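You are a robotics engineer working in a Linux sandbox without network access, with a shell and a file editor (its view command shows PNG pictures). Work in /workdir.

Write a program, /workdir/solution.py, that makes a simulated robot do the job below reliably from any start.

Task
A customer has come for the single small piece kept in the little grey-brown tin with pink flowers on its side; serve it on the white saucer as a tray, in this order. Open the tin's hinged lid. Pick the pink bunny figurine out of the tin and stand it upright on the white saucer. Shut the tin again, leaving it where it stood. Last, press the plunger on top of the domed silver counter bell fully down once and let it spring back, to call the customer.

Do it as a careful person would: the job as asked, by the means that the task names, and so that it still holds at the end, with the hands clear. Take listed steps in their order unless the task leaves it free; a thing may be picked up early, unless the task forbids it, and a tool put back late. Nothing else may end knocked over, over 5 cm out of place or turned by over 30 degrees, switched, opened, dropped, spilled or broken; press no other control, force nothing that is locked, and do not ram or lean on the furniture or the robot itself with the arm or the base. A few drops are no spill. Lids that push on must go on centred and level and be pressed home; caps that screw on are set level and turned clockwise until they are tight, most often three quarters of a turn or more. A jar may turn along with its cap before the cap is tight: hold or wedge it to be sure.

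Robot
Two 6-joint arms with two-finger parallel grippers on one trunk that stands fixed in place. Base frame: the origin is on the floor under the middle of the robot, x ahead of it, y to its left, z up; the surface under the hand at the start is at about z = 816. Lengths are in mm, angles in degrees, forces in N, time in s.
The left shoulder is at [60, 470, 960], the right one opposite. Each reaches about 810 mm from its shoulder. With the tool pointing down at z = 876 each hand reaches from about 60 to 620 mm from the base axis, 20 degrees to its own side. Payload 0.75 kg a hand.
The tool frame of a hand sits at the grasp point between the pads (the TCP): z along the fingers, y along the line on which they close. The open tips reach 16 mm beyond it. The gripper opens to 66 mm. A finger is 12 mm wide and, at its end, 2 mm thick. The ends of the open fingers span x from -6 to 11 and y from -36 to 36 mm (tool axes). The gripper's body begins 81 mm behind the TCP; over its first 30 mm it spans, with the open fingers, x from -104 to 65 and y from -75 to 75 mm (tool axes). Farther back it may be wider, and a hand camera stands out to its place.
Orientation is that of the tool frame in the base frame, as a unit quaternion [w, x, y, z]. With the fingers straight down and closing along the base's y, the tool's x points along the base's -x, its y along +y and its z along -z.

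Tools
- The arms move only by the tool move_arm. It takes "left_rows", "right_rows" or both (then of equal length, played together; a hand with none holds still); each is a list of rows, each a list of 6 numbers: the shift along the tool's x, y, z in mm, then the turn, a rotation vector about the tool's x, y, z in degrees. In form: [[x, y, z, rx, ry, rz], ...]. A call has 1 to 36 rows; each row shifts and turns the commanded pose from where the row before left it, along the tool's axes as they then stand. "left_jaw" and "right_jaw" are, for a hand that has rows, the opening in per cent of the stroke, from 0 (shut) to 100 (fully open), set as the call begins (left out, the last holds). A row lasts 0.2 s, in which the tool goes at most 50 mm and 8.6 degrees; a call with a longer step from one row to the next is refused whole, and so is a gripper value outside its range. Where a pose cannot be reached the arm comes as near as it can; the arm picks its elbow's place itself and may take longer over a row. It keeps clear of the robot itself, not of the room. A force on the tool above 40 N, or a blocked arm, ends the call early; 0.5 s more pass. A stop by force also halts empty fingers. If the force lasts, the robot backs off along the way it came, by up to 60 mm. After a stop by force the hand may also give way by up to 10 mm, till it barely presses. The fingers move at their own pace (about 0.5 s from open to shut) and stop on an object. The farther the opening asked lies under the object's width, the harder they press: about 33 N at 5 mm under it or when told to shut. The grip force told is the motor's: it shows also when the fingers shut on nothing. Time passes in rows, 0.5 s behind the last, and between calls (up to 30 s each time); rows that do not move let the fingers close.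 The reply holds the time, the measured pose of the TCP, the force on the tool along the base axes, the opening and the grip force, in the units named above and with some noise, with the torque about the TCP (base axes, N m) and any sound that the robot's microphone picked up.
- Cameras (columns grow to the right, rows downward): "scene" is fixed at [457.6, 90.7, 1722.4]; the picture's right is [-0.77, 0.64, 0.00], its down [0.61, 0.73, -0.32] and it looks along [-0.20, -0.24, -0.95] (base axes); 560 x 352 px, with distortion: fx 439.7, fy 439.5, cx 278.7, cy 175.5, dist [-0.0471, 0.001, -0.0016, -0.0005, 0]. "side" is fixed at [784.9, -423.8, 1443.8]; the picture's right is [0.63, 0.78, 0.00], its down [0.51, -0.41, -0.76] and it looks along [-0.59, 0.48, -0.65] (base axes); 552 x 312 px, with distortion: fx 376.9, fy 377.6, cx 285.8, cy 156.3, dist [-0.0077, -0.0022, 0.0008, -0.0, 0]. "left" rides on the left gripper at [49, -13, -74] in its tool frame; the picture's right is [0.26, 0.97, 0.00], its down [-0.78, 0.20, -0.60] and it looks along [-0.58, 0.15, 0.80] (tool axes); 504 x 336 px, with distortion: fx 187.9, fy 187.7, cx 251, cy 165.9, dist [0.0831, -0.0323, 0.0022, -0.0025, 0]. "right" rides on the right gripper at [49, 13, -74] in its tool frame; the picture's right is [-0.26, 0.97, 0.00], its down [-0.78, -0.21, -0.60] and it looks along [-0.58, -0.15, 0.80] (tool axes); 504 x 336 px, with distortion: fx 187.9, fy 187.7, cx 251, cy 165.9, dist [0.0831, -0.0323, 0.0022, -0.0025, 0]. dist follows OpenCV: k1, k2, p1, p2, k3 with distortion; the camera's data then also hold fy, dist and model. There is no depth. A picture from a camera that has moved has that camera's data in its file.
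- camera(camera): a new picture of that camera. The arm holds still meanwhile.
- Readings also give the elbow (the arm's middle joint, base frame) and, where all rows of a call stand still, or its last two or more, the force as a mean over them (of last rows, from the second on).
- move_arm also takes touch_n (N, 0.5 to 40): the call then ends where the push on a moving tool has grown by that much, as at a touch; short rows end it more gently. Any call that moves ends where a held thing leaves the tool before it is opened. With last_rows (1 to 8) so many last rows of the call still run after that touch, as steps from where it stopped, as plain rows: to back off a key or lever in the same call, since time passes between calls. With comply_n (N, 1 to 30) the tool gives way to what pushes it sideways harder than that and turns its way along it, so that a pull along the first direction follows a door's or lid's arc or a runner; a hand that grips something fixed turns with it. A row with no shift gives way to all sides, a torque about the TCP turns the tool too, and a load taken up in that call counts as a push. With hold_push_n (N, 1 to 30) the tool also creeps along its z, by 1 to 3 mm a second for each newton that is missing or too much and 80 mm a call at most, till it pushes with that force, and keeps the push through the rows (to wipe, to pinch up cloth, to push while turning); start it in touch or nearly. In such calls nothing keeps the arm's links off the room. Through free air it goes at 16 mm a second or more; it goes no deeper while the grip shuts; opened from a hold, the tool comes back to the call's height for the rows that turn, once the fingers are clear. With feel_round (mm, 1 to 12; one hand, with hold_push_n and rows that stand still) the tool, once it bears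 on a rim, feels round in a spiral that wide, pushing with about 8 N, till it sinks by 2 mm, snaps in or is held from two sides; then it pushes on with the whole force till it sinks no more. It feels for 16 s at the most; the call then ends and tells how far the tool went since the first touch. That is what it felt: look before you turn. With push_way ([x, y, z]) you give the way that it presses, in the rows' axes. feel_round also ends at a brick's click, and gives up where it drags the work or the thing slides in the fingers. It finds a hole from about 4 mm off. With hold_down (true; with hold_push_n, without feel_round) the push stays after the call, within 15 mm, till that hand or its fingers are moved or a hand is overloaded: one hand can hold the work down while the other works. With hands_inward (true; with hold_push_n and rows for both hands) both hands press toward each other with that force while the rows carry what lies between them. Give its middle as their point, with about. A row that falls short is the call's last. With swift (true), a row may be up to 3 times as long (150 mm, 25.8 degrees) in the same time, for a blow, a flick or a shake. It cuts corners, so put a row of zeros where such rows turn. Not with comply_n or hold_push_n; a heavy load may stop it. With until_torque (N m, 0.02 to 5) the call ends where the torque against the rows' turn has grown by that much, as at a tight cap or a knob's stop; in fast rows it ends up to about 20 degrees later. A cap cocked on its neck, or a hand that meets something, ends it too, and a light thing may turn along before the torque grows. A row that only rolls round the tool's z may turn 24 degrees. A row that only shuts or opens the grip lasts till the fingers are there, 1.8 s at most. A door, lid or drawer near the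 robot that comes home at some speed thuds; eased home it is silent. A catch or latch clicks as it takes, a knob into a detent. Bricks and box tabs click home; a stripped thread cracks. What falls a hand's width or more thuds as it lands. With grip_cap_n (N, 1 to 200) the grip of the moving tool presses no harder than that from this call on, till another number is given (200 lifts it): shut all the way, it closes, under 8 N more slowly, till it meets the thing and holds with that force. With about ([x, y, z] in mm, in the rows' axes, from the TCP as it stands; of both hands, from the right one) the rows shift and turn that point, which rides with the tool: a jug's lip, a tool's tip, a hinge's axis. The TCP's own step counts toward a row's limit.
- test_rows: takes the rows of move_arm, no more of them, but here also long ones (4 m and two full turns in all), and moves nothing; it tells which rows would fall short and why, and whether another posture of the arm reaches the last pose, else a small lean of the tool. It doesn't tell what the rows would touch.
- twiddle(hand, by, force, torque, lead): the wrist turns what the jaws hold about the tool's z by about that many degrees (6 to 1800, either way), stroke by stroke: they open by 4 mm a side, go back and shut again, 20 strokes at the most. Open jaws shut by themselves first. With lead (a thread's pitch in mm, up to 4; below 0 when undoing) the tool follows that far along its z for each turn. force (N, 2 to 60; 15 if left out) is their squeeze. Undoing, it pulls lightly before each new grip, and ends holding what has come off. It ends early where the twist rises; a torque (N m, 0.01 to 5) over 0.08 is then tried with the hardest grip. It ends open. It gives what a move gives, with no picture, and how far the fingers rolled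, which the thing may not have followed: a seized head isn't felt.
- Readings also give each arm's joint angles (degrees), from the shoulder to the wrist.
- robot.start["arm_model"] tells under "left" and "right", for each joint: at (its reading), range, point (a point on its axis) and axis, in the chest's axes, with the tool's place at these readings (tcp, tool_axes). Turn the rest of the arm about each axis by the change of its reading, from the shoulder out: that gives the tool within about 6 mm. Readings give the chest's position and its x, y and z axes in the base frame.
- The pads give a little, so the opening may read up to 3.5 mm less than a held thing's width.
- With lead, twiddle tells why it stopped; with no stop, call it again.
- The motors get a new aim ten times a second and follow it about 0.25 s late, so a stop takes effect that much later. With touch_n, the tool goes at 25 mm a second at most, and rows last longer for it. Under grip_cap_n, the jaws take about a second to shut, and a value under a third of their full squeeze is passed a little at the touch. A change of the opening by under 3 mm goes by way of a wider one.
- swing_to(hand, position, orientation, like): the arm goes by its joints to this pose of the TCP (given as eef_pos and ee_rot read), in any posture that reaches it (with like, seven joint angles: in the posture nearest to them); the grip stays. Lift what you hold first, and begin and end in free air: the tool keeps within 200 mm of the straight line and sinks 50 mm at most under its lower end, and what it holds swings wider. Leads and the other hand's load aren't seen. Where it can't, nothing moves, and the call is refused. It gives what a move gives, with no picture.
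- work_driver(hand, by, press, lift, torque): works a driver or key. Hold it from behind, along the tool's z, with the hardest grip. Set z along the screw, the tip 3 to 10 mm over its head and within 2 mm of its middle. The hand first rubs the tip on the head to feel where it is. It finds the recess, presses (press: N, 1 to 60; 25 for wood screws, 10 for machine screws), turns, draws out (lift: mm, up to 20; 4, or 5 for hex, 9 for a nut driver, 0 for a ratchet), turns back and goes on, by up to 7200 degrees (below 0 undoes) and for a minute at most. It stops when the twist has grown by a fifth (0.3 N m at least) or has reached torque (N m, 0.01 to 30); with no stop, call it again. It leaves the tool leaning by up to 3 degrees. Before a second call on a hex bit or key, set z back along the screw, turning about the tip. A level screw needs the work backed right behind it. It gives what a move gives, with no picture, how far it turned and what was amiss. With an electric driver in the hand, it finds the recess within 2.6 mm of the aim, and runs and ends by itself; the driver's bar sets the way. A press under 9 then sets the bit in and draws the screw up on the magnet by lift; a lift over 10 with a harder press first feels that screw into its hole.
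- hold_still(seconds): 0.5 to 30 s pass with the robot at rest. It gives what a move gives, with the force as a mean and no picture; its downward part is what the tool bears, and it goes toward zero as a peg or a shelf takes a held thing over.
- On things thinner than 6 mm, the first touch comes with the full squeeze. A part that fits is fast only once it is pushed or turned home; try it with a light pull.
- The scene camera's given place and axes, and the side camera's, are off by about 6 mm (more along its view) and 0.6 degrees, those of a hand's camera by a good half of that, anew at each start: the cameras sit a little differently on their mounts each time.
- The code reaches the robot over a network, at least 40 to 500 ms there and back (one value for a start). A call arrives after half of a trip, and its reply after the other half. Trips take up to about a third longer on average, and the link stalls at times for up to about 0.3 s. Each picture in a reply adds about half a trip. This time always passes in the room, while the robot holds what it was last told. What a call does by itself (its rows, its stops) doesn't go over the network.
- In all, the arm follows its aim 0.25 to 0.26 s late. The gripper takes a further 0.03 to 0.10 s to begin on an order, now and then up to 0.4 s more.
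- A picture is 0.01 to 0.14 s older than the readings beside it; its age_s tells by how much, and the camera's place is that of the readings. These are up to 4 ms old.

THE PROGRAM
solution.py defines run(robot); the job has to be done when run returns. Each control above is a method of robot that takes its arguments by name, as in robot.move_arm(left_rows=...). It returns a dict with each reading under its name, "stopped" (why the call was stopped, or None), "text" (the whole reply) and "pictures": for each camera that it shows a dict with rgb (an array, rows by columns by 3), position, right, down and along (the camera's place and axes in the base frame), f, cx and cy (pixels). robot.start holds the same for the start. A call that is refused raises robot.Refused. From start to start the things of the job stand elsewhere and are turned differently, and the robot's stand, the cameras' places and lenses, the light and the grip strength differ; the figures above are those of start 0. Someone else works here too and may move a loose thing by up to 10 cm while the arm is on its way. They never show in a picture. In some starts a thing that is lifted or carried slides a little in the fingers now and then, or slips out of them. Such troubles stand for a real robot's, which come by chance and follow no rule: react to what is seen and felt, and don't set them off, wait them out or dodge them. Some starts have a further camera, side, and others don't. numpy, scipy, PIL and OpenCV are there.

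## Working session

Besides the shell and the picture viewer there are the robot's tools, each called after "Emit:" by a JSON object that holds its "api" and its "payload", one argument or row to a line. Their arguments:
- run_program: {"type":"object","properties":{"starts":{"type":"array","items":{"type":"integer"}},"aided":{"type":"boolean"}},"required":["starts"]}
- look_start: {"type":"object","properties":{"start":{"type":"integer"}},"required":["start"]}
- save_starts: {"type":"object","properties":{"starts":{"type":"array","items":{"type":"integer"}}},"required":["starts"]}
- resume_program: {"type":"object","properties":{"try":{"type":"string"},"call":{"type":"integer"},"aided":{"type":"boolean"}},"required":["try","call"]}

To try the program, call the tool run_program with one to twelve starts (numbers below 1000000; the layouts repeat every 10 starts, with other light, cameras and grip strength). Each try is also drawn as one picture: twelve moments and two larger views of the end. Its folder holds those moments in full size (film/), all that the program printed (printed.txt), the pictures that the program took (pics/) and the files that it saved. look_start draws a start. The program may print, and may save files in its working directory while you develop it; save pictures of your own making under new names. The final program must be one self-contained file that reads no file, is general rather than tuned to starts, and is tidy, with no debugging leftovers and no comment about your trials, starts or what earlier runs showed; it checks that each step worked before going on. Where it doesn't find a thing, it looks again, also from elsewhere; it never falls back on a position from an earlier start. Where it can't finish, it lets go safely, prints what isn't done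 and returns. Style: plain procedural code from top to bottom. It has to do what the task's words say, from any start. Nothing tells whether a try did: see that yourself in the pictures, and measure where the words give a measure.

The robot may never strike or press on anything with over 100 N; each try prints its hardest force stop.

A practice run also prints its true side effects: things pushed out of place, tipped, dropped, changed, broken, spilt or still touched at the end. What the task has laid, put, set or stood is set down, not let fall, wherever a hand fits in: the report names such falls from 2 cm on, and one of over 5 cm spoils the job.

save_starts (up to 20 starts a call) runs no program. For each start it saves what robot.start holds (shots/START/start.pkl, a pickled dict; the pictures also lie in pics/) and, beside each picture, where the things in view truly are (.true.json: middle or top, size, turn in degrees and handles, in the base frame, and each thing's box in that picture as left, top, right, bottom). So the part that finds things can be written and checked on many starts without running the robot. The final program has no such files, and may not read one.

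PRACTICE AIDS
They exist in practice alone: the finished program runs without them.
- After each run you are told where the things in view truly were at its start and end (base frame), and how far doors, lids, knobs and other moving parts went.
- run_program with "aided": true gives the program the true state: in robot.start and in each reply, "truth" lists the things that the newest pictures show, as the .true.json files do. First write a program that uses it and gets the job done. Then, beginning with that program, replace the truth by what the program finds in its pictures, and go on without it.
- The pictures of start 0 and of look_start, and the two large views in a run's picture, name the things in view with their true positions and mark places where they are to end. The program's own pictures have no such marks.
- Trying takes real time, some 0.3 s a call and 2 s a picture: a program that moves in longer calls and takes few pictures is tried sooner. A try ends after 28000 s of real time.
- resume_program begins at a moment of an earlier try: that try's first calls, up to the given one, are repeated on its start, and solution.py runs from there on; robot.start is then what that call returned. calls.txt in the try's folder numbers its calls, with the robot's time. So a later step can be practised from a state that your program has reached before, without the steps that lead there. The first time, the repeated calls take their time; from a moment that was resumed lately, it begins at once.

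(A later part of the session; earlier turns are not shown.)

```bash
cd /workdir && cat parts/50_bunny.py
```

```text
# ---------------------------------------------------------------- seeing the bunny

def ground(world, point):
    """The height of what lies under this point: the saucer or the counter."""
    return TABLE + np.interp(length(point[:2] - world['saucer'][:2]), SAUCER_RADII, SAUCER_HEIGHTS)


def over_tin(world, point):
    return bool(np.all(np.abs(seen_from(world['tin'], point)[:2]) < TIN_HALF + 4))


def upright(pose):
    return length(pose[3:5]) < 20


def fit_bunny(view, model, starts, spread):
    """The best fit from any of these poses, and its support."""
    information, fits = np.diag(1 / np.array(spread, float) ** 2), []
    for start in starts:
        numbers, _, support = fit_edges(view, lambda n: (*model['shape'](n, view['t']), view['R'], view['t']),
                                        start[:6], start[:6], information)
        surprise = (numbers - start[:6]) @ information @ (numbers - start[:6])
        fits.append((np.r_[numbers, 0], support - 0.01 * max(0, surprise - 8)))
    return max(fits, key=lambda fit: fit[1])


def likeliest(view, model, poses, radius, step, count):
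    return [pose for pose, _ in sorted((search(view, model, [p], radius, step) for p in poses), key=lambda r: -r[1])[:count]]


def bunny_in_tin(world, view):
    """The pose of the bunny if it stands in the tin."""
    tin, (a, b) = world['tin'], TIN_HALF - TIN_WALL - 1
    mouth = np.array([point_of(tin, [x, y, TIN_RIM]) for x in (-a, a) for y in (-b, b)])
    view = dict(view, free=view['free'] & (covered_by(view, pixels_of(view, mouth)) > 0))
    poses = [np.r_[point_of(tin, [2, y, TIN_FLOOR]), 0, 0, tin[5] + t, 0] for y in range(-30, 31, 6) for t in (-40, 0, 40)]
    pose, support = fit_bunny(view, BUNNY_IN_TIN, likeliest(view, BUNNY_IN_TIN, poses, 4, 2, 3), (3, 3, 1, 2, 2, 20))
    print('   bunny in tin', np.round(pose, 1), 'support %.2f' % support)  # DEV
    return pose if support > 0.65 else None


def peach_spots(world, view):
    """The places of the patches that have the bunny's colour and about its size, the likeliest first."""
    hue = -np.diff(np.log(view['rgb']), axis=2)
    hue -= np.median(hue[view['free']], 0)
    likeness = np.linalg.norm((hue - [0.17, 0.12]) / [0.09, 0.09], axis=2)
    body = np.array([point_of(world['tin'], [x, y, z]) for x in (-21, 21) for y in (-54, 54) for z in (0, TIN_RIM)])
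    mask = (likeness < 1) & view['free'] & (covered_by(view, pixels_of(view, body)) == 0)
    mask = cv2.morphologyEx(mask.astype(np.uint8), cv2.MORPH_OPEN, np.ones((3, 3), np.uint8))
    count, labels, stats, middles = cv2.connectedComponentsWithStats(mask)
    picture, spots = view['picture'], []
    for label in range(1, count):
        ray = view['R'] @ np.r_[(middles[label] - [picture['cx'], picture['cy']]) / picture['f'], 1]
        depth = (TABLE + 20 - view['t'][2]) / min(ray[2], -1e-3)
        place, area = view['t'] + depth * ray, stats[label, 4] * (depth / picture['f']) ** 2
        if 200 < area < 4000 and 150 < place[0] < 750 and abs(place[1]) < 600:
            spots.append((likeness[labels == label].mean() + 0.3 * abs(np.log(area / 1100)), place))
    return [place for _, place in sorted(spots, key=lambda spot: spot[0])]


def bunny_again(view, pose):
    """The bunny's pose in a further view, and its support."""
    starts = [pose] + likeliest(view, BUNNY, [pose], 16, 2, 1)
    return fit_bunny(view, BUNNY, starts, (6, 6, 2.5, 2, 2, 20) if upright(pose) else (8, 8, 3, 12, 12, 25))


def bunny_readings(world, view, place):
    """The poses, standing or lying, in which the bunny may be seen on the line of sight to this place."""
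    def resting(R, height):
        middle = view['t'] + (place - view['t']) * (ground(world, place) + height - view['t'][2]) / (place - view['t'])[2]
        return pose_of(middle - R @ BUNNY_MIDDLE, R)

    poses = likeliest(view, BUNNY, [resting(turn(Z, heading), BUNNY_MIDDLE[2]) for heading in range(0, 360, 20)], 10, 2, 4)
    for quarter in range(0, 360, 90):
        lying = [turn(Z, quarter + heading) @ turn(Y, 90) @ turn(Z, roll) for heading in range(0, 90, 15) for roll in range(0, 360, 45)]
        poses += likeliest(view, BUNNY, [resting(R, 13) for R in lying], 10, 2, 3)
    return [pose for pose, support in (bunny_again(view, pose) for pose in poses) if support > 0.7]


def best_reading(readings, before, view):
    """The bunny's pose in this view that also fits the view before; from one side it may look alike standing and lying."""
    fits = [(*bunny_again(view, pose), bunny_again(before, pose)[1]) for pose in readings]
    pose, support, _ = max(fits, key=lambda fit: fit[1] + fit[2])
    print('   both', np.round(pose, 1), 'best %.2f %.2f' % (_, support), [(int(upright(f[0])), round(f[2], 2), round(f[1], 2)) for f in fits])  # DEV
    return pose if support > 0.72 else None


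def bunny_near(world, arm, place):
    """The bunny's pose if it is near this place."""
    def view_at(point, heading):
        view = view_from(arm, np.r_[point[:2], TABLE + 30], heading)
        if length(point[:2] - world['saucer'][:2]) < 130:
            saucer = locate(arm, view, SAUCER, world['saucer'], widely=True)
            world['saucer'] = world['saucer'] if saucer is None else saucer
        return view

    first = view_at(place, 0)
    for spot in sorted(peach_spots(world, first), key=lambda spot: length(spot - place))[:3]:
        readings = bunny_readings(world, first, spot) if length((spot - place)[:2]) < 200 and can_view(arm, spot) else []
        if readings:
            second = view_at(spot, -45 * arm['side'])
            readings += bunny_readings(world, second, point_of(readings[-1], BUNNY_MIDDLE))
            pose = best_reading(readings, first, second)
            if pose is not None:
                return pose
    return None


def bunny_places(world):
    """Where to look for the bunny: where it was last, in the tin, where the fixed cameras suggest, all over the counter."""
    if world['bunny'] is not None:
        yield point_of(world['bunny'], BUNNY_MIDDLE)
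    yield world['tin'][:3]
    for view in fixed_views(world):
        yield from peach_spots(world, view)[:3]
    for lookout in [world['saucer'], *LOOKOUTS]:
        yield lookout[:3]


def find_bunny(world):
    """Gives the arm that has found the bunny and has it in view."""
    for place in bunny_places(world):
        if over_tin(world, place):
            arm, _ = find_tin_for(world, plan_tin_grasp)
            pose = bunny_in_tin(world, arm['view'])
        else:
            arm = take_turn(world, world['arms'][0 if place[1] > 60 else 1])
            pose = bunny_near(world, arm, place) if can_view(arm, place) else None
        if pose is not None:
            world['bunny'] = pose
            return arm
    raise Trouble('the bunny is not to be found')


# ---------------------------------------------------------------- picking up the bunny

GRASP_GAP = 48


def take_hold(world, arm):
    grip(arm, 20)
    if not 18 < arm['gap'] < 39:
        raise Trouble('the fingers missed the bunny')
    origin, R = frame(world['bunny'])
    arm['load'] = arm['R'].T @ (origin - arm['p']), arm['R'].T @ R


def tin_grasp(arm, tin, aside, height, roll):
    """The fingertips in or over the tin, clear of its front wall and of the open lid."""
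    return on_thing(tin, np.array([6.5, aside, height]), turn(X, -roll * arm['side']) @ pitched(15), TIP_MIDDLE)


def plan_tin_grasp(world, at_hand):
    """The arm that is to reach into the tin, if possible one that also reaches the saucer, and its roll."""
    def poses(arm, roll):
        return [tin_grasp(arm, world['tin'], 0, 32, roll)]

    for arm in world['arms']:
        for roll in range(14 if arm is at_hand else 12):
            if reaches_saucer(world, arm) and reaches(arm, *poses(arm, roll)[0]):
                return arm, roll
    return choose(world, 'into the tin', range(16), poses, at_hand)


def pick_from_tin(world, arm, roll):
    def above(height):
        return tin_grasp(arm, world['tin'], aside, height, np.interp(height, (32, top), (roll, top_roll)))

    aside, top = seen_from(world['tin'], world['bunny'][:3])[1], 2 * TIN_RIM - 8
    top_roll = next((more for more in range(roll, 35) if reaches(arm, *tin_grasp(arm, world['tin'], aside, top, more), EASY_REACH + 5)), 35)
    go(arm, *above(TIN_RIM + 28), gap=46)
    look(world, arm, TIN)
    bunny = bunny_in_tin(world, arm['view'])
    if bunny is None:
        raise Trouble('the bunny does not stand in the tin')
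    in_tin = seen_from(world['tin'], bunny[:3])
    aside, room = in_tin[1], TIN_HALF[1] - TIN_WALL - abs(in_tin[1])
    gap = np.clip(2 * (room - 20), 41, 46)
    depth = np.clip((room - gap / 2 - 4) / np.tan(np.radians(26.5 + roll)) - gap / 2 * np.radians(roll), 18, 32)
    go(arm, *above(TIN_RIM + 8), 6, within=2, gap=gap)
    look(world, arm, TIN, 5)
    world['bunny'] = np.r_[point_of(world['tin'], in_tin), bunny[3:]]
    go(arm, *above(TIN_RIM - depth), 5, within=2.5)
    hand_view(arm)  # DEV
    take_hold(world, arm)
    hand_view(arm)  # DEV
    lead(arm, [above(height) for height in np.arange(TIN_RIM - depth + 1, 2 * TIN_RIM - depth + 24, 3.5)])


def finger_points(p, R, gap, backs):
    return np.vstack([finger_corners(gap, side, back) for side in (1, -1) for back in backs]) @ R.T + p


def clearance(world, p, R, gap):
    """How far the hand in this pose stays from the tin and the bell, and its body from the counter."""
    body = np.array([[x, y, z] for x in np.linspace(-104, 65, 6) for y in np.linspace(-75, 75, 6) for z in (-81, -111)]) @ R.T + p
    points = np.vstack([body, finger_points(p, R, gap + 4, (20, 45, 70))])
    to_tin = np.abs(seen_from(world['tin'], points) - [9, 0, 0]) - [30, TIN_HALF[1], 102]
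    to_bell = np.maximum(np.linalg.norm((points - world['bell'][:3])[:, :2], axis=1) - 44, points[:, 2] - TABLE - PLUNGER_TOP)
    return min(to_tin.max(1).min(), to_bell.min(), body[:, 2].min() - TABLE - 10)


def touches_saucer(world, p, R, gap):
    return any(point[2] < ground(world, point) + 1 for point in finger_points(p, R, gap + 6, (5, 10, 15)))


def grasps(world, bunny):
    """The tool's poses for taking the bunny from the counter or the saucer, the better ones first.

    A standing bunny is held by its ears, a lying one by its head and from the head's side, so that it can be stood up.
    """
    origin, axes = frame(bunny)
    if upright(bunny):
        heading = (bunny[5] + 90) % 180 - 90
        for pitch, roll in ((15, 0), (30, 0), (0, 0), (15, 12), (15, -12), (42, 0), (30, 12), (30, -12), (-15, 0)):
            for flip in (0, 180):
                R = turn(Z, heading + flip) @ turn(X, roll) @ pitched(pitch)
                yield origin + 28 * Z - R @ (TIP_MIDDLE - 4 * Z), R
    else:
        head, heading = point_of(bunny, BUNNY_HEAD), np.degrees(np.arctan2(axes[1, 2], axes[0, 2]))
        for aside in (0, 25, -25):
            for pitch, flip in ((-30, 0), (45, 180), (0, 0), (0, 180), (15, 0), (-15, 180), (30, 0)):
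                R = turn(Z, heading + flip + aside) @ pitched(pitch)
                depth = np.clip(head[2] - ground(world, head) - 7, 3, 7)
                yield head + R[:, 2] * depth / -R[2, 2] - R @ TIP_MIDDLE, R


def can_grasp(world, arm, p, R, room):
    return reaches(arm, p, R) and reaches(arm, p + 50 * Z, R, FULL_REACH) and clearance(world, p, R, GRASP_GAP) > room


def plan_grasp(world):
    """The arm that is to take the bunny from the counter or the saucer, and the number of its grasp."""
    for room, careful in ((10, True), (0, True), (0, False)):
        for arm in sorted(world['arms'], key=lambda arm: length(arm['points'][1] - world['saucer'][:3])):
            for number, (p, R) in enumerate(grasps(world, world['bunny'])):
                if can_grasp(world, arm, p, R, room) and not (careful and touches_saucer(world, p, R, GRASP_GAP)):
                    return arm, number
    raise Trouble('no arm can get at the bunny')


def pick_from_counter(world, arm, number):
    rise(arm)
    p, R = list(grasps(world, world['bunny']))[number]
    go(arm, *leaned(arm, np.r_[p[:2], SAFE_HEIGHT], R), gap=GRASP_GAP)
    for up in (48, 30):
        go(arm, p + up * Z, R, 12, within=3)
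        bunny, support = bunny_again(hand_view(arm), world['bunny'])
        print('   again', np.round(bunny, 1), 'support %.2f' % support, 'grasp', number)  # DEV
        if support < 0.75:
            raise Trouble('the bunny is not as it was')
        world['bunny'] = bunny
        p, R = min(grasps(world, bunny), key=lambda grasp: length(turn_vector(grasp[1] @ R.T)))
    go(arm, p, R, 6, within=2.5)
    hand_view(arm)  # DEV
    take_hold(world, arm)
    hand_view(arm)  # DEV
    go(arm, p + 35 * Z, R, 8)


# ---------------------------------------------------------------- setting down the bunny

def set_down_pose(load, place, R):
    """The tool's pose with axes R in which the bunny rests at this place, on its foot if it is upright."""
    axes = R @ load[1]
    middle = np.zeros(3) if axes[2, 2] > 0.9 else axes @ BUNNY_MIDDLE - 13 * Z
    return place - middle - R @ load[0], R


def plan_set_down(world, arm, place):
    """The tool's axes for standing the bunny at this place, else for laying it there so that it can be grasped better."""
    load = arm['load']
    righted = righting(arm['R'] @ load[1]) @ arm['R']
    heading = np.degrees(np.arctan2(righted[0, 1], righted[1, 1]))
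    for standing, R in ((True, turn(Z, heading) @ righted), (False, arm['R'])):
        for change in sorted(range(-180, 180, 15), key=abs):
            p, turned = set_down_pose(load, place, turn(Z, change) @ R)
            if can_grasp(world, arm, p, turned, 8):
                laid = pose_of(p + turned @ load[0], turned @ load[1])
                if standing or all(can_grasp(world, arm, *grasp, 5) for grasp in list(grasps(world, laid))[:2]):
                    return turned
    raise Trouble('the hand cannot get to where the bunny is to go')


def saucer_well(world):
    return world['saucer'][:3] + SAUCER_HEIGHTS[0] * Z


def reaches_saucer(world, arm):
    return reaches(arm, saucer_well(world) + 75 * Z, pitched(15))


def bare_spot(world):
    """A bare place on the counter at which one hand can leave the bunny for the other."""
    view = next(fixed_views(world))
    xs, ys = np.arange(240, 620, 5), np.arange(-250, 250, 5)
    grid = np.array([[[x, y, TABLE] for y in ys] for x in xs])
    pixels = pixels_of(view, grid)
    tones, away = pixel_values(view['tone'], pixels), np.linalg.norm((grid - world['tin'][:3])[..., :2], axis=2)
    bare = np.all(np.abs(tones - np.median(tones[(away > 65) & (away < 110)], 0)) < [0.25, 0.06], axis=2)
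    bare &= pixel_values(view['free'], pixels) & (away > 55)
    room = 5 * cv2.distanceTransform(np.pad(bare, 1).astype(np.uint8), cv2.DIST_L2, 5)[1:-1, 1:-1]
    for index in np.argsort(0.1 * away - np.minimum(room, 55), axis=None):
        place = grid.reshape(-1, 3)[index]
        if room.flat[index] > 30 and all(reaches(arm, place + 80 * Z, pitched(15)) for arm in world['arms']):
            return place
    raise Trouble('there is no bare place on the counter that both arms reach')


def carry(world, arm, place, R):
    """Takes the bunny to just above this place, low but clear of the tin and the bell."""
    def foot():
        return held_pose(arm)[:3]

    p, R = set_down_pose(arm['load'], place + 28 * Z, R)
    if over_tin(world, foot()):
        aside = seen_from(world['tin'], place)[1]
        way_out = point_of(world['tin'], [-10, np.sign(aside) * 100, 0] if abs(aside) > 100 else [-65, aside / 2, 0])
        go(arm, *leaned(arm, arm['p'] + (way_out - foot()) * [1, 1, 0], arm['R']), 15)
    way = [(arm['p'] + share * (p - arm['p']), arm['R'] if share < 0.5 else R) for share in np.linspace(0.2, 0.8, 7)]
    if min(clearance(world, *pose, 40) for pose in way) < 5 or length(turn_vector(R @ arm['R'].T)) > 100:
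        rise(arm)
        go(arm, *leaned(arm, np.r_[p[:2], SAFE_HEIGHT], R), 22)
    go(arm, p, R, 15)


def see_load(arm, view):
    """Notes how the bunny now sits in the fingers."""
    pose, view = held_pose(arm), dict(view, free=view['between fingers'])
    starts = [pose - [0, 0, sunk, 0, 0, 0, 0] for sunk in (0, 5, 10)]
    starts += likeliest(view, BUNNY, starts, 6, 2, 1)
    pose, support = fit_bunny(view, BUNNY, starts, (3, 3, 4, 8, 8, 12))
    print('   held', np.round(held_pose(arm), 1), '->', np.round(pose, 1), 'support %.2f' % support)  # DEV
    if support > 0.75:
        origin, R = frame(pose)
        arm['load'] = arm['R'].T @ (origin - arm['p']), arm['R'].T @ R


def release_bunny(world, arm):
    world['bunny'] = held_pose(arm)
    let_go(arm, GRASP_GAP + 4)
    go(arm, *leaned(arm, arm['p'] + 45 * Z - 8 * arm['R'][:, 2], arm['R']), 8)


def set_down(world, arm, spot):
    """Puts the bunny in the middle of the saucer, or on the spot if one is given."""
    def plan():
        place = saucer_well(world) if spot is None else spot
        return place, plan_set_down(world, arm, place)

    carry(world, arm, *plan())
    for up in (14, 5):
        if spot is None:
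            look(world, arm, SAUCER, 30)
        see_load(arm, arm['view'] if spot is None else hand_view(arm))
        place, R = plan()
        go(arm, *set_down_pose(arm['load'], place + up * Z, R), 6, within=4)
    if not feel_down(arm, 18):
        raise Trouble('the bunny does not come to rest')
    hand_view(arm)  # DEV
    release_bunny(world, arm)


def served(world):
    return upright(world['bunny']) and length((world['bunny'] - world['saucer'])[:2]) < 18


def serve_bunny(world):
    arm = holder(world)
    if arm is not None:
        find(world, SAUCER, arm)
        spot = None if reaches_saucer(world, arm) else bare_spot(world)
    else:
        looking = find_bunny(world)
        if served(world):
            return True
        in_tin = over_tin(world, world['bunny'][:3])
        arm, way = plan_tin_grasp(world, looking) if in_tin else plan_grasp(world)
        spot = None if reaches_saucer(world, arm) else bare_spot(world)
        if in_tin and (arm is not looking or spot is not None):
            find(world, TIN, arm)
    try:
        if arm['load'] is None:
            (pick_from_tin if in_tin else pick_from_counter)(world, take_turn(world, arm), way)
        set_down(world, arm, spot)
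    finally:
        if arm['gap'] < 15:
            world['bunny'] = pose_of(arm['p'] - BUNNY_MIDDLE, np.eye(3))
    return False
```

```bash
cd /workdir && cat parts/20_vision.py parts/25_look.py parts/30_find.py
```

```text
# ---------------------------------------------------------------- finding shapes in pictures

def camera_axes(picture):
    return Rotation.from_matrix(np.column_stack([picture['right'], picture['down'], picture['along']])).as_matrix()


def make_view(picture):
    rgb = cv2.GaussianBlur(np.asarray(picture['rgb'], np.float32), (0, 0), 0.8) + 4
    return {'picture': picture, 'rgb': rgb, 'R': camera_axes(picture), 't': np.array(picture['position'], float),
            'tone': np.dstack([np.log(rgb.mean(2)), np.log(rgb[..., 0] / rgb[..., 2])]),
            'free': np.pad(np.ones(np.array(rgb.shape[:2]) - 6, bool), 3)}


def project(view, local):
    """Pixels of points that are given in the camera's own axes."""
    picture = view['picture']
    k1, k2, p1, p2, k3 = picture.get('dist', np.zeros(5))
    x, y, depth = np.moveaxis(local, -1, 0)
    depth = np.maximum(depth, np.hypot(x, y) / 1.8 + 1e-6)
    x, y = x / depth, y / depth
    r2 = x * x + y * y
    swell = 1 + r2 * (k1 + r2 * (k2 + r2 * k3))
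    return np.stack([picture['cx'] + picture['f'] * (x * swell + 2 * p1 * x * y + p2 * (r2 + 2 * x * x)),
                     picture['cy'] + picture.get('fy', picture['f']) * (y * swell + 2 * p2 * x * y + p1 * (r2 + 2 * y * y))], -1)


def pixels_of(view, points):
    return project(view, (points - view['t']) @ view['R'])


def covered_by(view, pixels):
    """The mask of the picture's part that lies between these pixels."""
    mask = np.zeros(view['free'].shape, np.uint8)
    return cv2.fillConvexPoly(mask, cv2.convexHull(pixels.astype(np.int32)), 1)


def pixel_values(image, pixels):
    columns = np.clip(np.rint(pixels[..., 0]).astype(int), 0, image.shape[1] - 1)
    return image[np.clip(np.rint(pixels[..., 1]).astype(int), 0, image.shape[0] - 1), columns]


def showing(points, edges, boxes, eye):
    """Which of the edges at these points stand out as seen from the eye."""
    rays = eye - points
    shows = (rays * edges[:, 3]).sum(-1) * (rays * edges[:, 4]).sum(-1) < 0
    for origin, R, foot, top in boxes:
        start, way = (edges[:, 0] - origin) @ R, rays @ R + 1e-9
        near, far = (np.r_[1 - TIN_HALF, foot + 0.7] - start) / way, (np.r_[TIN_HALF - 1, top - 0.7] - start) / way
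        shows &= np.maximum(np.minimum(near, far).max(-1), 0) > np.maximum(near, far).min(-1)
    return shows


def search(view, thing, poses, radius, step):
    """Tries the poses at the places of a grid round them; gives the best pose and its score from 0 to 1."""
    ticks = np.arange(-(radius // step), radius // step + 1) * step
    shifts = np.array([[x, y, 0] for x in ticks for y in ticks if np.hypot(x, y) <= radius])
    best = (poses[0], 0.0)
    for pose in poses:
        edges, boxes = thing['shape'](pose, view['t'])
        edges = edges[::1 + len(edges) // 90]
        place, edge = np.nonzero(showing(edges[:, 0] + shifts[:, None], edges, boxes, view['t']))
        rays = edges[edge, 0] + shifts[place] - view['t']
        across = np.cross(edges[edge, 1], rays)
        sizes = np.linalg.norm(across, axis=1) + 1e-9
        across *= (np.sign((across * edges[edge, 2]).sum(1)) * thing['margin'] / sizes)[:, None]
        sizes /= np.linalg.norm(rays, axis=1)
        light, dark = (project(view, (rays + way * across) @ view['R']) for way in (1, -1))
        seen = pixel_values(view['free'], light) & pixel_values(view['free'], dark)
        likeness = thing['likeness'](*(pixel_values(view['tone'], light) - pixel_values(view['tone'], dark)).T)
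        alike, in_view, whole = (np.bincount(place, sizes * part, len(shifts)) for part in (likeness * seen, seen, 1))
        scores = alike / np.maximum(in_view, 0.7 * whole + 1)
        if scores.max() > best[1]:
            top = (scores > scores.max() - 0.02) & (np.linalg.norm(shifts - shifts[scores.argmax()], axis=1) < 15)
            best = (pose + np.r_[shifts[top].mean(0), 0, 0, 0, 0], float(scores.max()))
    return best


def nearest_steps(view, pixels, normals, reach):
    """For each pixel, how far along its normal the likeliest step in colour lies, and how clear that is."""
    offsets = np.arange(-2 * reach - 1, 2 * reach + 1.1, 0.25)
    spots = (pixels[:, None] + normals[:, None] * offsets[:, None]).astype(np.float32)
    colours = cv2.remap(view['rgb'], spots, None, cv2.INTER_LINEAR, borderMode=cv2.BORDER_REPLICATE)
    steps, offsets = (colours[:, 8:] - colours[:, :-8]) / colours.mean((1, 2), keepdims=True), offsets[4:-4]
    light, warm = steps.mean(2), 2 * (steps[..., 0] - steps[..., 2])
    strength, rightness = np.hypot(light, warm), np.where(light > warm, 1.0, 0.4)
    best = (rightness * np.minimum(strength, 0.25 + 0.1 * strength) * np.exp(-(offsets / reach) ** 2 / 4)).argmax(1)
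    return offsets[best], (rightness * ramp(strength, 0.02, 0.09))[np.arange(len(best)), best]


def fit_edges(view, scene, start, expected, information):
    """Adjusts the numbers of scene(numbers) -> (edges, boxes, camera axes, camera place) to the picture.

    Gives the numbers, their information matrix, and the share of the edges in view that the picture bears out.
    """
    def shown_at(numbers, use, part=1, amount=0.0):
        edges, _, R, t = scene(numbers)
        return project(view, (edges[use, 0] + amount * edges[use, part] - t) @ R)

    numbers, total, support = np.array(start, float), information, 0.0
    for reach in (7, 7, 4, 4, 2.5, 2.5, 1.5, 1.5):
        edges, boxes, R, t = scene(numbers)
        use = showing(edges[:, 0], edges, boxes, t) & pixel_values(view['free'], project(view, (edges[:, 0] - t) @ R))
        if use.sum() < 15:
            return numbers, information, 0.0
        pixels = shown_at(numbers, use)
        along, lighter = (10 * (shown_at(numbers, use, part, 0.1) - pixels) for part in (1, 2))
        spans = np.linalg.norm(along, axis=1) + 1e-9
        normals = along[:, ::-1] * [1, -1] / spans[:, None]
        normals *= np.sign((normals * lighter).sum(1))[:, None]
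        misses, clearness = nearest_steps(view, pixels, normals, reach)
        slopes = np.column_stack([((shown_at(numbers + 0.01 * way, use) - pixels) * normals).sum(1) * 100
                                  for way in np.eye(len(numbers))])
        sizes, change = np.minimum(spans / 4, 1), np.zeros(len(numbers))
        for tolerance in (0.8, 0.4, 0.3, 0.3):
            weights = sizes * clearness / (1 + ((misses - slopes @ change) / (tolerance * reach)) ** 2) / (0.6 * reach) ** 2
            total = information + slopes.T @ (slopes * weights[:, None])
            change = np.linalg.solve(total, slopes.T @ (weights * misses) + information @ (expected - numbers))
        numbers += change
        support = (sizes * clearness * (np.abs(misses - slopes @ change) < 1.2)).sum() / sizes.sum()
    return numbers, total, float(support)


# ---------------------------------------------------------------- looking with a hand's camera

def finger_corners(gap, side, back):
    """The tip's two corners and the points so far behind them along the finger's edges, in the tool's axes."""
    front, rear = np.array([9.7, gap / 2 + 0.15, 16]), np.array([-0.5, gap / 2, 16])
    corners = [front + back * np.array([0.18, 0.5, -1]), front, rear, rear + back * np.array([-0.37, 0.1, -1])]
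    return np.array(corners) * [1, side, 1]


def calibrate(arm, view):
    """Finds from the fingertips' outline where the camera truly sits on the hand."""
    edges = []
    for side in (1, -1):
        a, b, c, d = finger_corners(arm['gap'], side, 22)
        edges += stretch(a, b, X, spacing=2) + stretch(b, c, Z, spacing=2) + stretch(c, d, -X, spacing=2)
    edges, told = np.array(edges), arm['camera_told']
    fits = [fit_edges(view, lambda place: (edges, [], arm['camera_axes'], place), told + [x, y, 0], told, np.eye(3) / 16)
            for x in (0, -4, 4) for y in (0, -4, 4)]
    place, _, support = max(fits, key=lambda fit: fit[2])
    if support > 0.75:
        arm['camera_place'], arm['calibrated'] = place, True


def hand_camera(arm, offset):
    p, R, _ = forward(arm, arm['q'] + offset)
    return R @ arm['camera_axes'], p + R @ arm['camera_place']


def held_pose(arm):
    return pose_of(arm['p'] + arm['R'] @ arm['load'][0], arm['R'] @ arm['load'][1])


def hand_view(arm):
    """A new picture from the hand, with its fingers and what they hold blanked out."""
    view = arm['view'] = make_view(arm['robot'].camera(camera=arm['name'])['pictures'][arm['name']])
    R = view['R'] @ arm['camera_axes'].T
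    arm['q'] = inverse(arm, view['t'] - R @ arm['camera_told'], R, arm['q'])
    update_pose(arm)
    if not arm['calibrated'] and arm['load'] is None:
        calibrate(arm, view)
    for side in (1, -1):
        knuckle = (np.array([[20, 40, -32], [10, 90, -40]]) + arm['gap'] / 2 * Y) * [1, side, 1]
        points = np.vstack([finger_corners(arm['gap'], side, 20), finger_corners(arm['gap'], side, 40),
                            finger_corners(arm['gap'], side, 70)[3:], knuckle])
        finger = covered_by(view, project(view, (points - arm['camera_place']) @ arm['camera_axes']))
        view['free'] &= cv2.dilate(finger, np.ones((9, 9), np.uint8)) == 0
    view['R'], view['t'] = hand_camera(arm, arm['offset'])
    view['between fingers'] = view['free'].copy()
    if arm['load'] is not None:
        outline = bunny_shape(held_pose(arm), view['t'])[0][:, 0]
        view['free'] &= cv2.dilate(covered_by(view, pixels_of(view, outline)), np.ones((15, 15), np.uint8)) == 0
    return view


def gapes(view, tin):
    """Whether the tin's front is in view and shows a dark gap under the lid."""
    spots = np.array([[point_of(tin, [-TIN_HALF[0], y, z]) for y in range(-40, 41, 5)] for z in TIN_RIM + np.arange(-6, 7)])
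    light = np.median(pixel_values(view['tone'], pixels_of(view, spots))[..., 0], 1)
    return seen_from(tin, view['t'])[0] < -70 and light.min() < light[0] - 0.45


def fit_thing(arm, view, thing, pose, lid_spread, resting):
    """Fits the thing's pose and the arm's joint offsets to a picture; gives the pose, the offsets, their spread, the support."""
    shape = model_at(thing, pose[6])['shape']
    spread = np.array([15, 15, *((0.7, 0.3, 0.3) if resting else (5, 5, 5)), 10, lid_spread])
    information = np.diag(np.r_[np.zeros(6), 1 / spread ** 2])
    information[:6, :6] = arm['information']
    expected = np.r_[arm['offset'], pose[:2], TABLE, 0, 0, pose[5:]]
    numbers, total, support = fit_edges(view, lambda n: (*shape(n[6:], view['t']), *hand_camera(arm, n[:6])),
                                        np.r_[arm['offset'], pose], expected, information)
    surprise = (numbers - expected) @ information @ (numbers - expected)
    support -= 0.01 * max(0, surprise - 12) + 0.02 * max(0, -3 - numbers[12], numbers[12] - 103)
    R, t = hand_camera(arm, numbers[:6])
    if thing is TIN and numbers[12] <= LID_SHUT and gapes(dict(view, R=R, t=t), numbers[6:]):
        support -= 0.25
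    return numbers[6:], numbers[:6], np.linalg.inv(total)[:6, :6], support


def locate(arm, view, thing, pose, widely=False, resting=True):
    """The thing's pose in this view, sought near the given pose or also farther round; None if it is not there."""
    def fits_from(start):
        held = fit_thing(arm, view, thing, start, 0.2, resting)
        return [held] + [fit_thing(arm, view, thing, s, 8, resting) for s in (start, held[0]) if start[6] > LID_SHUT]

    def merit(fit):
        return fit[3] - 0.0005 * abs(fit[0][6] - pose[6]) - 0.0003 * length(fit[0][:2] - pose[:2])

    best = max(fits_from(pose), key=merit)
    lids = (0, 8, 20, 35, 55, 75, 98) if thing is TIN and widely else (pose[6],)
    for enough, radius, step, turns in ((0.96, 24, 4, (-6, 0, 6)), (0.85, 140, 6, range(-45, 46, 15)))[:1 + widely]:
        for lid in lids if best[3] < enough else ():
            poses = [np.r_[pose[:2], TABLE, 0, 0, pose[5] + t, lid] for t in (turns if thing is TIN else [0])]
            best = max([best] + fits_from(search(view, model_at(thing, lid), poses, radius, step)[0]), key=merit)
    found, offset, spread, support = best
    print('   seen', thing['name'], np.round(found, 1), 'support %.2f' % support, 'offset', np.round(offset, 1))  # DEV
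    if support < 0.7:
        return None
    arm['offset'], arm['information'] = offset, np.linalg.inv(spread + 0.1 ** 2 * np.eye(6))
    update_pose(arm)
    view['R'], view['t'] = hand_camera(arm, offset)
    return found


# ---------------------------------------------------------------- getting to the things
# The world is a dict of the robot, its arms, and the pose at which each thing was last seen.

SAFE_HEIGHT = TABLE + 160
LOOKOUTS = [np.array([x, y, TABLE, 0, 0, 0, 0.0]) for x in (400, 530) for y in (0, -190, 190, -370, 370)]


def on_thing(pose, point, R, held):
    """The tool's pose that has axes R and its point `held` at `point`, both given in the thing's axes."""
    origin, axes = frame(pose)
    return origin + axes @ (point - R @ held), axes @ R


def free_gap(arm):
    return STROKE if arm['load'] is None else None


def rise(arm):
    if arm['p'][2] < SAFE_HEIGHT - 20:
        go(arm, *leaned(arm, np.r_[arm['p'][:2], SAFE_HEIGHT], arm['R']), speed=15)


def park(arm):
    place = np.array([270, 480 * arm['side'], TABLE + 240])
    if arm['load'] is None and length(arm['p'] - place) > 40:
        rise(arm)
        go(arm, place, DOWN, gap=STROKE)


def park_both(world):
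    for arm in world['arms']:
        park(arm)


def take_turn(world, arm):
    """Gets the other arm out of this one's way."""
    for other in world['arms']:
        if other is not arm:
            park(other)
    return arm


def choose(world, task, leans, poses, at_hand):
    """The arm that reaches poses(arm, lean) with the least lean, and that lean; the arm that is at hand is favoured."""
    choices = sorted(((lean, arm) for lean in leans for arm in world['arms']), key=lambda c: c[0] - 8 * (c[1] is at_hand))
    for reach in (REACH, (REACH + FULL_REACH) / 2, FULL_REACH):
        for lean, arm in choices:
            if all(reaches(arm, *pose, reach) for pose in poses(arm, lean)):
                return arm, lean
    raise Trouble(f'no arm reaches {task}')


def nearer_arm(world, pose):
    return world['arms'][0 if pose[1] > -20 else 1]


def holder(world):
    return next((arm for arm in world['arms'] if arm['load'] is not None), None)


def view_from(arm, point, heading=0.0):
    """A view of this point from above and in front."""
    rise(arm)
    go(arm, *leaned(arm, point, turn(Z, heading) @ pitched(22), np.array([10, 0, 125])), gap=free_gap(arm))
    return hand_view(arm)


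def fixed_views(world):
    park_both(world)
    for camera in ('scene', 'side'):
        if camera in world['robot'].start['pictures']:
            yield make_view(world['robot'].camera(camera=camera)['pictures'][camera])


def survey(view, thing, lid=0.0):
    """The likeliest pose of the thing in a view of the whole counter."""
    rough, fine = (range(-90, 90, 15), range(-12, 13, 4)) if thing is TIN else ([0], [0])
    thing = model_at(thing, lid)
    pose, _ = search(view, thing, [np.array([450, 0, TABLE, 0, 0, t, lid]) for t in rough], 460, thing['margin'] * 1.2)
    return search(view, thing, [pose + [0, 0, 0, 0, 0, t, 0] for t in fine], 10, 2)[0]


def guesses(world, thing):
    last = world[thing['name']]
    yield last
    for view in fixed_views(world):
        yield survey(view, thing, last[6])
    for lookout in LOOKOUTS:
        yield np.r_[lookout[:6], last[6]]


def find(world, thing, arm=None):
    """Seeks a thing with a hand's camera: where it was, where the fixed cameras suggest, then all over the counter.

    Gives the arm, whose newest view has the thing in the middle.
    """
    for guess in guesses(world, thing):
        looking = take_turn(world, arm or nearer_arm(world, guess))
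        for _ in range(3):
            if not can_view(looking, guess):
                break
            view = view_from(looking, guess[:3] + 40 * Z, np.clip(guess[5], -40, 40))
            pose = locate(looking, view, thing, guess, widely=True)
            if pose is None:
                break
            if length(pose[:2] - guess[:2]) < 30:
                world[thing['name']] = pose
                return looking
            guess = pose
    raise Trouble(f"the {thing['name']} is not to be found")


def find_tin_for(world, plan):
    """Finds the tin with the arm that plan(world, arm at hand) -> (arm, lean) picks for it; gives the arm and its lean."""
    try:
        arm = plan(world, None)[0]
    except Trouble:
        arm = None
    arm = find(world, TIN, arm)
    planned = plan(world, arm)[0]
    return plan(world, arm if planned is arm else find(world, TIN, planned))


def can_view(arm, pose):
    return 150 < length(pose[:2] - arm['points'][1][:2]) < FULL_REACH + HAND_LENGTH and pose[0] > 150


def look(world, arm, thing, within=15):
    """Looks again at a thing that the hand is about to work on, and notes its pose."""
    before = world[thing['name']]
    pose = locate(arm, hand_view(arm), thing, before)
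    if pose is None:
        raise Trouble(f"the {thing['name']} is not where it was")
    world[thing['name']] = pose
    if length(pose[:2] - before[:2]) > within:
        raise Trouble(f"the {thing['name']} has been moved")
    return pose
```

```bash
cd /workdir && cat parts/40_lid.py parts/60_bell.py parts/dev.py mk.sh drop.py rp.py show.py; ls runs | tail -5
```

```text
# ---------------------------------------------------------------- the lid

def round_hinge(point, degrees):
    return HINGE + turn(Y, degrees) @ (point - HINGE)


def astride(arm, lean):
    """The fingers closing across the tin, the hand leaning over the tin's end that is nearer to the arm."""
    return turn(X, -lean * arm['side']) @ turn(Z, -90 * arm['side']) @ DOWN


def pinch_pose(arm, tin, lean, lid, back=0.0):
    point = np.array([0, 25 * arm['side'], TIN_RIM + 4 + back]) - back * 0.5 * astride(arm, lean)[:, 2]
    return on_thing(tin, round_hinge(point, lid), turn(Y, lid) @ astride(arm, lean), TIP_FRONT)


def lift_angle(lean):
    return max(30, 42 - 0.7 * (lean - 40))


def plan_pinch(world, at_hand):
    def poses(arm, lean):
        return [pinch_pose(arm, world['tin'], lean, *stage) for stage in ((0, 55), (lift_angle(lean), 22))]

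    return choose(world, 'the lid', range(40, 63, 2), poses, at_hand)


def lift_lid(world, arm, lean):
    """Pinches the lid and lifts it far enough for a finger to get under its edge."""
    tin, angle = world['tin'], lift_angle(lean)
    for back, speed, within in ((55, 30, 25), (18, 12, 12), (4, 6, 8)):
        go(arm, *pinch_pose(arm, tin, lean, tin[6], back), speed, gap=STROKE)
        tin = look(world, arm, TIN, within)
    go(arm, *pinch_pose(arm, tin, lean, tin[6]), 6, within=1.5)
    grip(arm, 12)
    if not 35 < arm['gap'] < 45:
        raise Trouble('the fingers missed the lid')
    first = [pinch_pose(arm, tin, lean, lid) for lid in np.linspace(tin[6], tin[6] + 12, 9)]
    lead(arm, first[1:])
    lifted = locate(arm, hand_view(arm), TIN, tin + [0, 0, 0, 0, 0, 0, 12], resting=False)
    if lifted is None or length(lifted[3:5]) > 6:
        lead(arm, first[::-1])
        raise Trouble('the tin came up with its lid')
    lead(arm, [pinch_pose(arm, tin, lean, lid) for lid in np.linspace(tin[6] + 12, angle, 16)[1:]])
    world['tin'] = np.r_[tin[:6], angle]
    let_go(arm, 58)
    go(arm, *pinch_pose(arm, tin, lean, angle, 22), 10)


def push_pose(tin, lid, clear=0.0):
    edge = round_hinge(np.array([-TIN_HALF[0], 0, TIN_RIM + 0.7]), lid)
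    return on_thing(tin, edge + clear * np.array([-0.85, 0, 0.3]), pitched(45), FINGER_BACK)


def push_lid_open(world, arm):
    """Swings the lid back with the backs of the fingers under its front edge."""
    go(arm, *push_pose(world['tin'], world['tin'][6], 50), gap=46)
    tin = look(world, arm, TIN)
    go(arm, *push_pose(tin, tin[6], 10), 8, within=2.5)
    lead(arm, [push_pose(tin, lid) for lid in np.linspace(tin[6], 97, 24)])
    world['tin'] = np.r_[tin[:6], 96]
    go(arm, *push_pose(tin, 97, 35), 10)


def open_tin(world):
    arm, lean = find_tin_for(world, plan_pinch)
    if world['tin'][6] > LID_OPEN:
        return True
    if world['tin'][6] > LID_AJAR:
        push_lid_open(world, arm)
    else:
        lift_lid(world, arm, lean)
    return False


def shut_pose(arm, tin, lean, lid, up=0.0):
    """The tip of the far finger on the lid's top; beyond a right angle it stands off behind the lid."""
    point = round_hinge(np.array([-9, 0, TIN_TOP]), min(lid, 90)) + 0.55 * max(0, lid - 90) * X + up * Z
    return on_thing(tin, point - 25 * X, astride(arm, lean), TIP_FRONT)


def plan_shutting(world, at_hand):
    return choose(world, 'behind the lid', range(36, 63, 2), lambda arm, lean: [shut_pose(arm, world['tin'], lean, 130, 45)], at_hand)


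def shut_tin(world):
    arm, lean = find_tin_for(world, plan_shutting)
    if world['tin'][6] <= LID_SHUT:
        return True
    behind = world['tin'][6] + 30
    go(arm, *shut_pose(arm, world['tin'], lean, behind, 45), gap=50)
    tin = look(world, arm, TIN, 20)
    go(arm, *shut_pose(arm, tin, lean, behind), 8, within=3)
    lead(arm, [shut_pose(arm, tin, lean, lid) for lid in np.r_[np.arange(behind, 12, -4), np.arange(12, -6, -1.2)]])
    world['tin'] = np.r_[tin[:6], 0]
    go(arm, *shut_pose(arm, tin, lean, 0, 35), 10)
    return False


# ---------------------------------------------------------------- the bell

def ring_bell(world):
    arm = find(world, BELL)
    R = leaned(arm, world['bell'][:3] + (PLUNGER_TOP + 50) * Z, DOWN, TIP_MIDDLE)[1]
    for up, speed in ((40, 20), (14, 10)):
        go(arm, world['bell'][:3] + (PLUNGER_TOP + up) * Z - R @ TIP_MIDDLE, R, speed, gap=3)
        look(world, arm, BELL)
    top = world['bell'][:3] + PLUNGER_TOP * Z - R @ TIP_MIDDLE
    go(arm, top + 7 * Z, R, 4, within=1.5)
    hand_view(arm)  # DEV
    heard = go(arm, top - (PLUNGER_TRAVEL + 4) * Z, R, 4)
    bottomed = feel_down(arm, 6)
    depth = top[2] - arm['p'][2]
    print('pressed', (top - arm['p']).round(1), bottomed)  # DEV
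    hand_view(arm)  # DEV
    go(arm, top + 35 * Z, R, 10)
    if not (bottomed and ('heard' in heard or abs(depth - PLUNGER_TRAVEL) < 3)):
        raise Trouble('the plunger did not go down')
    return True


# ---------------------------------------------------------------- the job
# Each step looks how things stand and does what is next; it gives True once it finds its part of the job done.

STEPS = ((open_tin, 'opening the tin'), (serve_bunny, 'standing the bunny on the saucer'),
         (shut_tin, 'shutting the tin'), (ring_bell, 'ringing the bell'))


def back_off(world):
    """Frees the hands that do not carry the bunny from whatever they are at, and lifts them clear."""
    for arm in world['arms']:
        if arm['load'] is None:
            let_go(arm, np.clip(arm['gap'] + 14 * (arm['squeeze'] > 3), 0, STROKE))
            if arm['p'][2] < SAFE_HEIGHT - 20:
                go(arm, *leaned(arm, arm['p'] - 40 * arm['R'][:, 2], arm['R']), 8)
                rise(arm)


def attempt(world, action):
    """What the action gives, or None if it meets with trouble."""
    try:
        return bool(action(world))
    except (Trouble, world['robot'].Refused) as trouble:
        print(f'Trouble: {trouble}.')
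        return None


def persist(world, step):
    """Goes on with a step till it is done, or has met with trouble too often."""
    troubles = 0
    for _ in range(16):
        done = attempt(world, step)
        if done is None:
            troubles += 1
            attempt(world, back_off)
        if done or troubles == 8:
            break
    return done


def leave_bunny_on_counter(world):
    set_down(world, holder(world), bare_spot(world))


def leave_bunny_here(world):
    arm = holder(world)
    feel_down(arm, arm['p'][2] - TABLE)
    release_bunny(world, arm)


def run(robot):
    world = {'robot': robot, 'arms': [make_arm(robot, 'left'), make_arm(robot, 'right')], 'bunny': None}
    view = next(fixed_views(world))
    for thing in (TIN, SAUCER, BELL):
        world[thing['name']] = survey(view, thing)
    for number, (step, _) in enumerate(STEPS):
        print('==', step.__name__)  # DEV
        if not persist(world, step):
            print('Not done:', ', '.join(words for _, words in STEPS[number:]) + '.')
            break
    for action in (leave_bunny_on_counter, leave_bunny_here):
        if holder(world) is not None:
            attempt(world, action)
    attempt(world, park_both)

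import pickle, builtins, traceback
LOG = open('log.txt', 'w')
def print(*a):
    builtins.print(*a, file=LOG, flush=True)
    if str(a[0]).startswith(('Trouble', 'Not done')): builtins.print(str(CALLS[0]), ' '.join(map(str, a))[:150])
np.set_printoptions(suppress=True, precision=1, linewidth=200)
CALLS = [0]
class Logged:
    def __init__(s, robot):
        s.robot = robot; s.start = robot.start; s.Refused = robot.Refused; s.T = {}; s.n = 0
    def camera(s, camera):
        r = s.robot.camera(camera=camera); s.n += 1; CALLS[0] = s.n
        for t in r.get('truth', []): s.T[t['name']] = t
        t = s.T; f = lambda k: '%d,%d,%d' % tuple(t[k]['centre']) + ('' if k in ('saucer', 'counter bell') else '/%s/%s' % (t[k].get('yaw'), t[k].get('tilt'))) if k in t else None
        print(s.n, 'PIC', camera, *(('lid', t.get('floral tin lid', {}).get('now'), 'tin', f('floral tin'), 'bunny', f('pink bunny figurine'), 'saucer', f('saucer'), 'bell', f('counter bell'), t.get('bell plunger', {}).get('now')) if t else ()))
        return r
    def move_arm(s, **k):
        r = s.robot.move_arm(**k); s.n += 1; CALLS[0] = s.n; h = 'left' if 'left_rows' in k else 'right'
        extra = [l for l in r['text'].split('\n') if not any(l.startswith(x) for x in ('time', 'left_', 'right_', 'chest', 'left joints', 'right joints', 'stopped'))]
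        print(s.n, h[0], 't%.0f' % r['time'], len(k[h+'_rows']), np.array(r[h+'_eef_pos']), 'F', np.array(r[h+'_ft_force']).round(), 'gap', r[h+'_finger_gap'], r[h+'_gripper_force'], r['stopped'] or '', extra or '')
        return r
    def __getattr__(s, k): return getattr(s.robot, k)
_hand_view = hand_view
VIEWS = []
def hand_view(arm):
    v = _hand_view(arm); VIEWS.append({'n': arm['robot'].n, 'arm': {k: np.copy(x) if isinstance(x, np.ndarray) else x for k, x in arm.items() if k not in ('robot', 'view')}, 'picture': v['picture'], 'free': v['free'], 'truth': dict(arm['robot'].T), 'fits': [], 'world': {k: x for k, x in WORLD[0].items() if k not in ('robot', 'arms')}}); return v
WORLD = [{}]
_persist = persist
def persist(world, step):
    WORLD[0] = world; return _persist(world, step)
_locate = locate
def locate(arm, view, thing, pose, *a, **k):
    p = _locate(arm, view, thing, pose, *a, **k); VIEWS[-1]['fits'].append((thing['name'], None, pose, p, view['R'], view['t'], k)); return p
_fit_bunny = fit_bunny
def fit_bunny(view, model, starts, spread):
    r = _fit_bunny(view, model, starts, spread); VIEWS[-1]['fits'].append(('bunny', False, r[0], r[0] if r[1] > .75 else None, view['R'], view['t'], r[1])); return r
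_follow = follow
def follow(arm, poses, gap, rest, **k):
    q0 = arm['q'].copy(); r = _follow(arm, poses, gap, rest, **k)
    if len(poses): print('      miss', arm['p'] - poses[-1][0], 'joints', (arm['q'] - arm['goal']), 'moved', arm['q'] - q0)
    return r
_run = run
def run(robot):
    try: _run(Logged(robot))
    finally: pickle.dump(VIEWS, open('views.pkl', 'wb'))
#!/bin/bash
# mk.sh [extra.py] : dev build with logging;  mk.sh final : the plain program
cd /workdir
if [ "$1" = final ]; then cat parts/[0-9]*.py | grep -v '# DEV$' > solution.py; else cat parts/[0-9]*.py $1 parts/dev.py > solution.py; fi
python3 -m py_compile solution.py


_set_down = set_down
DROPPED = []
def set_down(world, arm, spot):
    if DROPPED or spot is not None: return _set_down(world, arm, spot)
    DROPPED.append(1)
    rng = np.random.default_rng(int(abs(arm['robot'].start['left_eef_pos'][0] * 1000 + arm['robot'].start['right_ft_force'][0] * 1e5 + np.asarray(arm['robot'].start['pictures']['scene']['rgb']).sum())))
    share = rng.choice([0.55, 0.6, 0.75, 1.0])
    place = world['tin'][:3] * (1 - share) + share * saucer_well(world) + [-20, 0, 15]
    carry(world, arm, place, arm['R'])
    go(arm, arm['p'], turn(turn(Z, rng.uniform(0, 360)) @ X, 18) @ arm['R'], 10)
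    print('DROP', place)
    follow(arm, [], 50, 3, grip_cap_n=200); arm['load'] = None
    world['bunny'] = pose_of(arm['p'] - BUNNY_MIDDLE, np.eye(3))
    raise Trouble('dropped on purpose')
from sim import *
def views(run,start): return pickle.load(open(glob.glob(f'runs/{run}*_start{start}')[0]+'/views.pkl','rb'))
def revive(v):
    arm={k:(np.copy(x) if isinstance(x,np.ndarray) else x) for k,x in v['arm'].items()}
    view=make_view(v['picture']); view['free']=v['free']; view['R'],view['t']=hand_camera(arm,arm['offset']); return arm,view
from sim import *
# show.py run_dir [numbers] : overlays of the logged hand views
d=glob.glob('runs/'+sys.argv[1].replace(':','*_start')+('' if ':' in sys.argv[1] else '*'))[0]; V=pickle.load(open(d+'/views.pkl','rb')); sel=sys.argv[2] if len(sys.argv)>2 else '0-9999'
want=set()
for r in sel.split(','): a,b=(r.split('-')*2)[:2]; want|=set(range(int(a),int(b)+1))
sc=float(sys.argv[3]) if len(sys.argv)>3 else 1; cols=int(sys.argv[4]) if len(sys.argv)>4 else 4
ims=[];L=[]
for v in V:
    if v['n'] in want:
        im=cv2.resize(np.asarray(v['picture']['rgb'])[...,::-1],None,fx=sc,fy=sc,interpolation=cv2.INTER_CUBIC)
        for name,lid,g,p,R,t,k in v['fits']:
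            th=model_at({'tin':TIN,'saucer':SAUCER,'bell':BELL,'bunny':BUNNY}[name],(g if p is None else p)[6])
            overlay(dict(picture=v['picture'],R=R,t=t),th,g if p is None else p,sc,(0,0,255) if p is None else (0,255,0),im)
        ims.append(im[:int(250*sc),int(50*sc):int(450*sc)]); L.append(str(v['n']))
tile(ims,os.environ.get('OUT','viz/a.png'),cols,1,L)
017_start105
017_start106
017_start107
017_start108
017_start109
```

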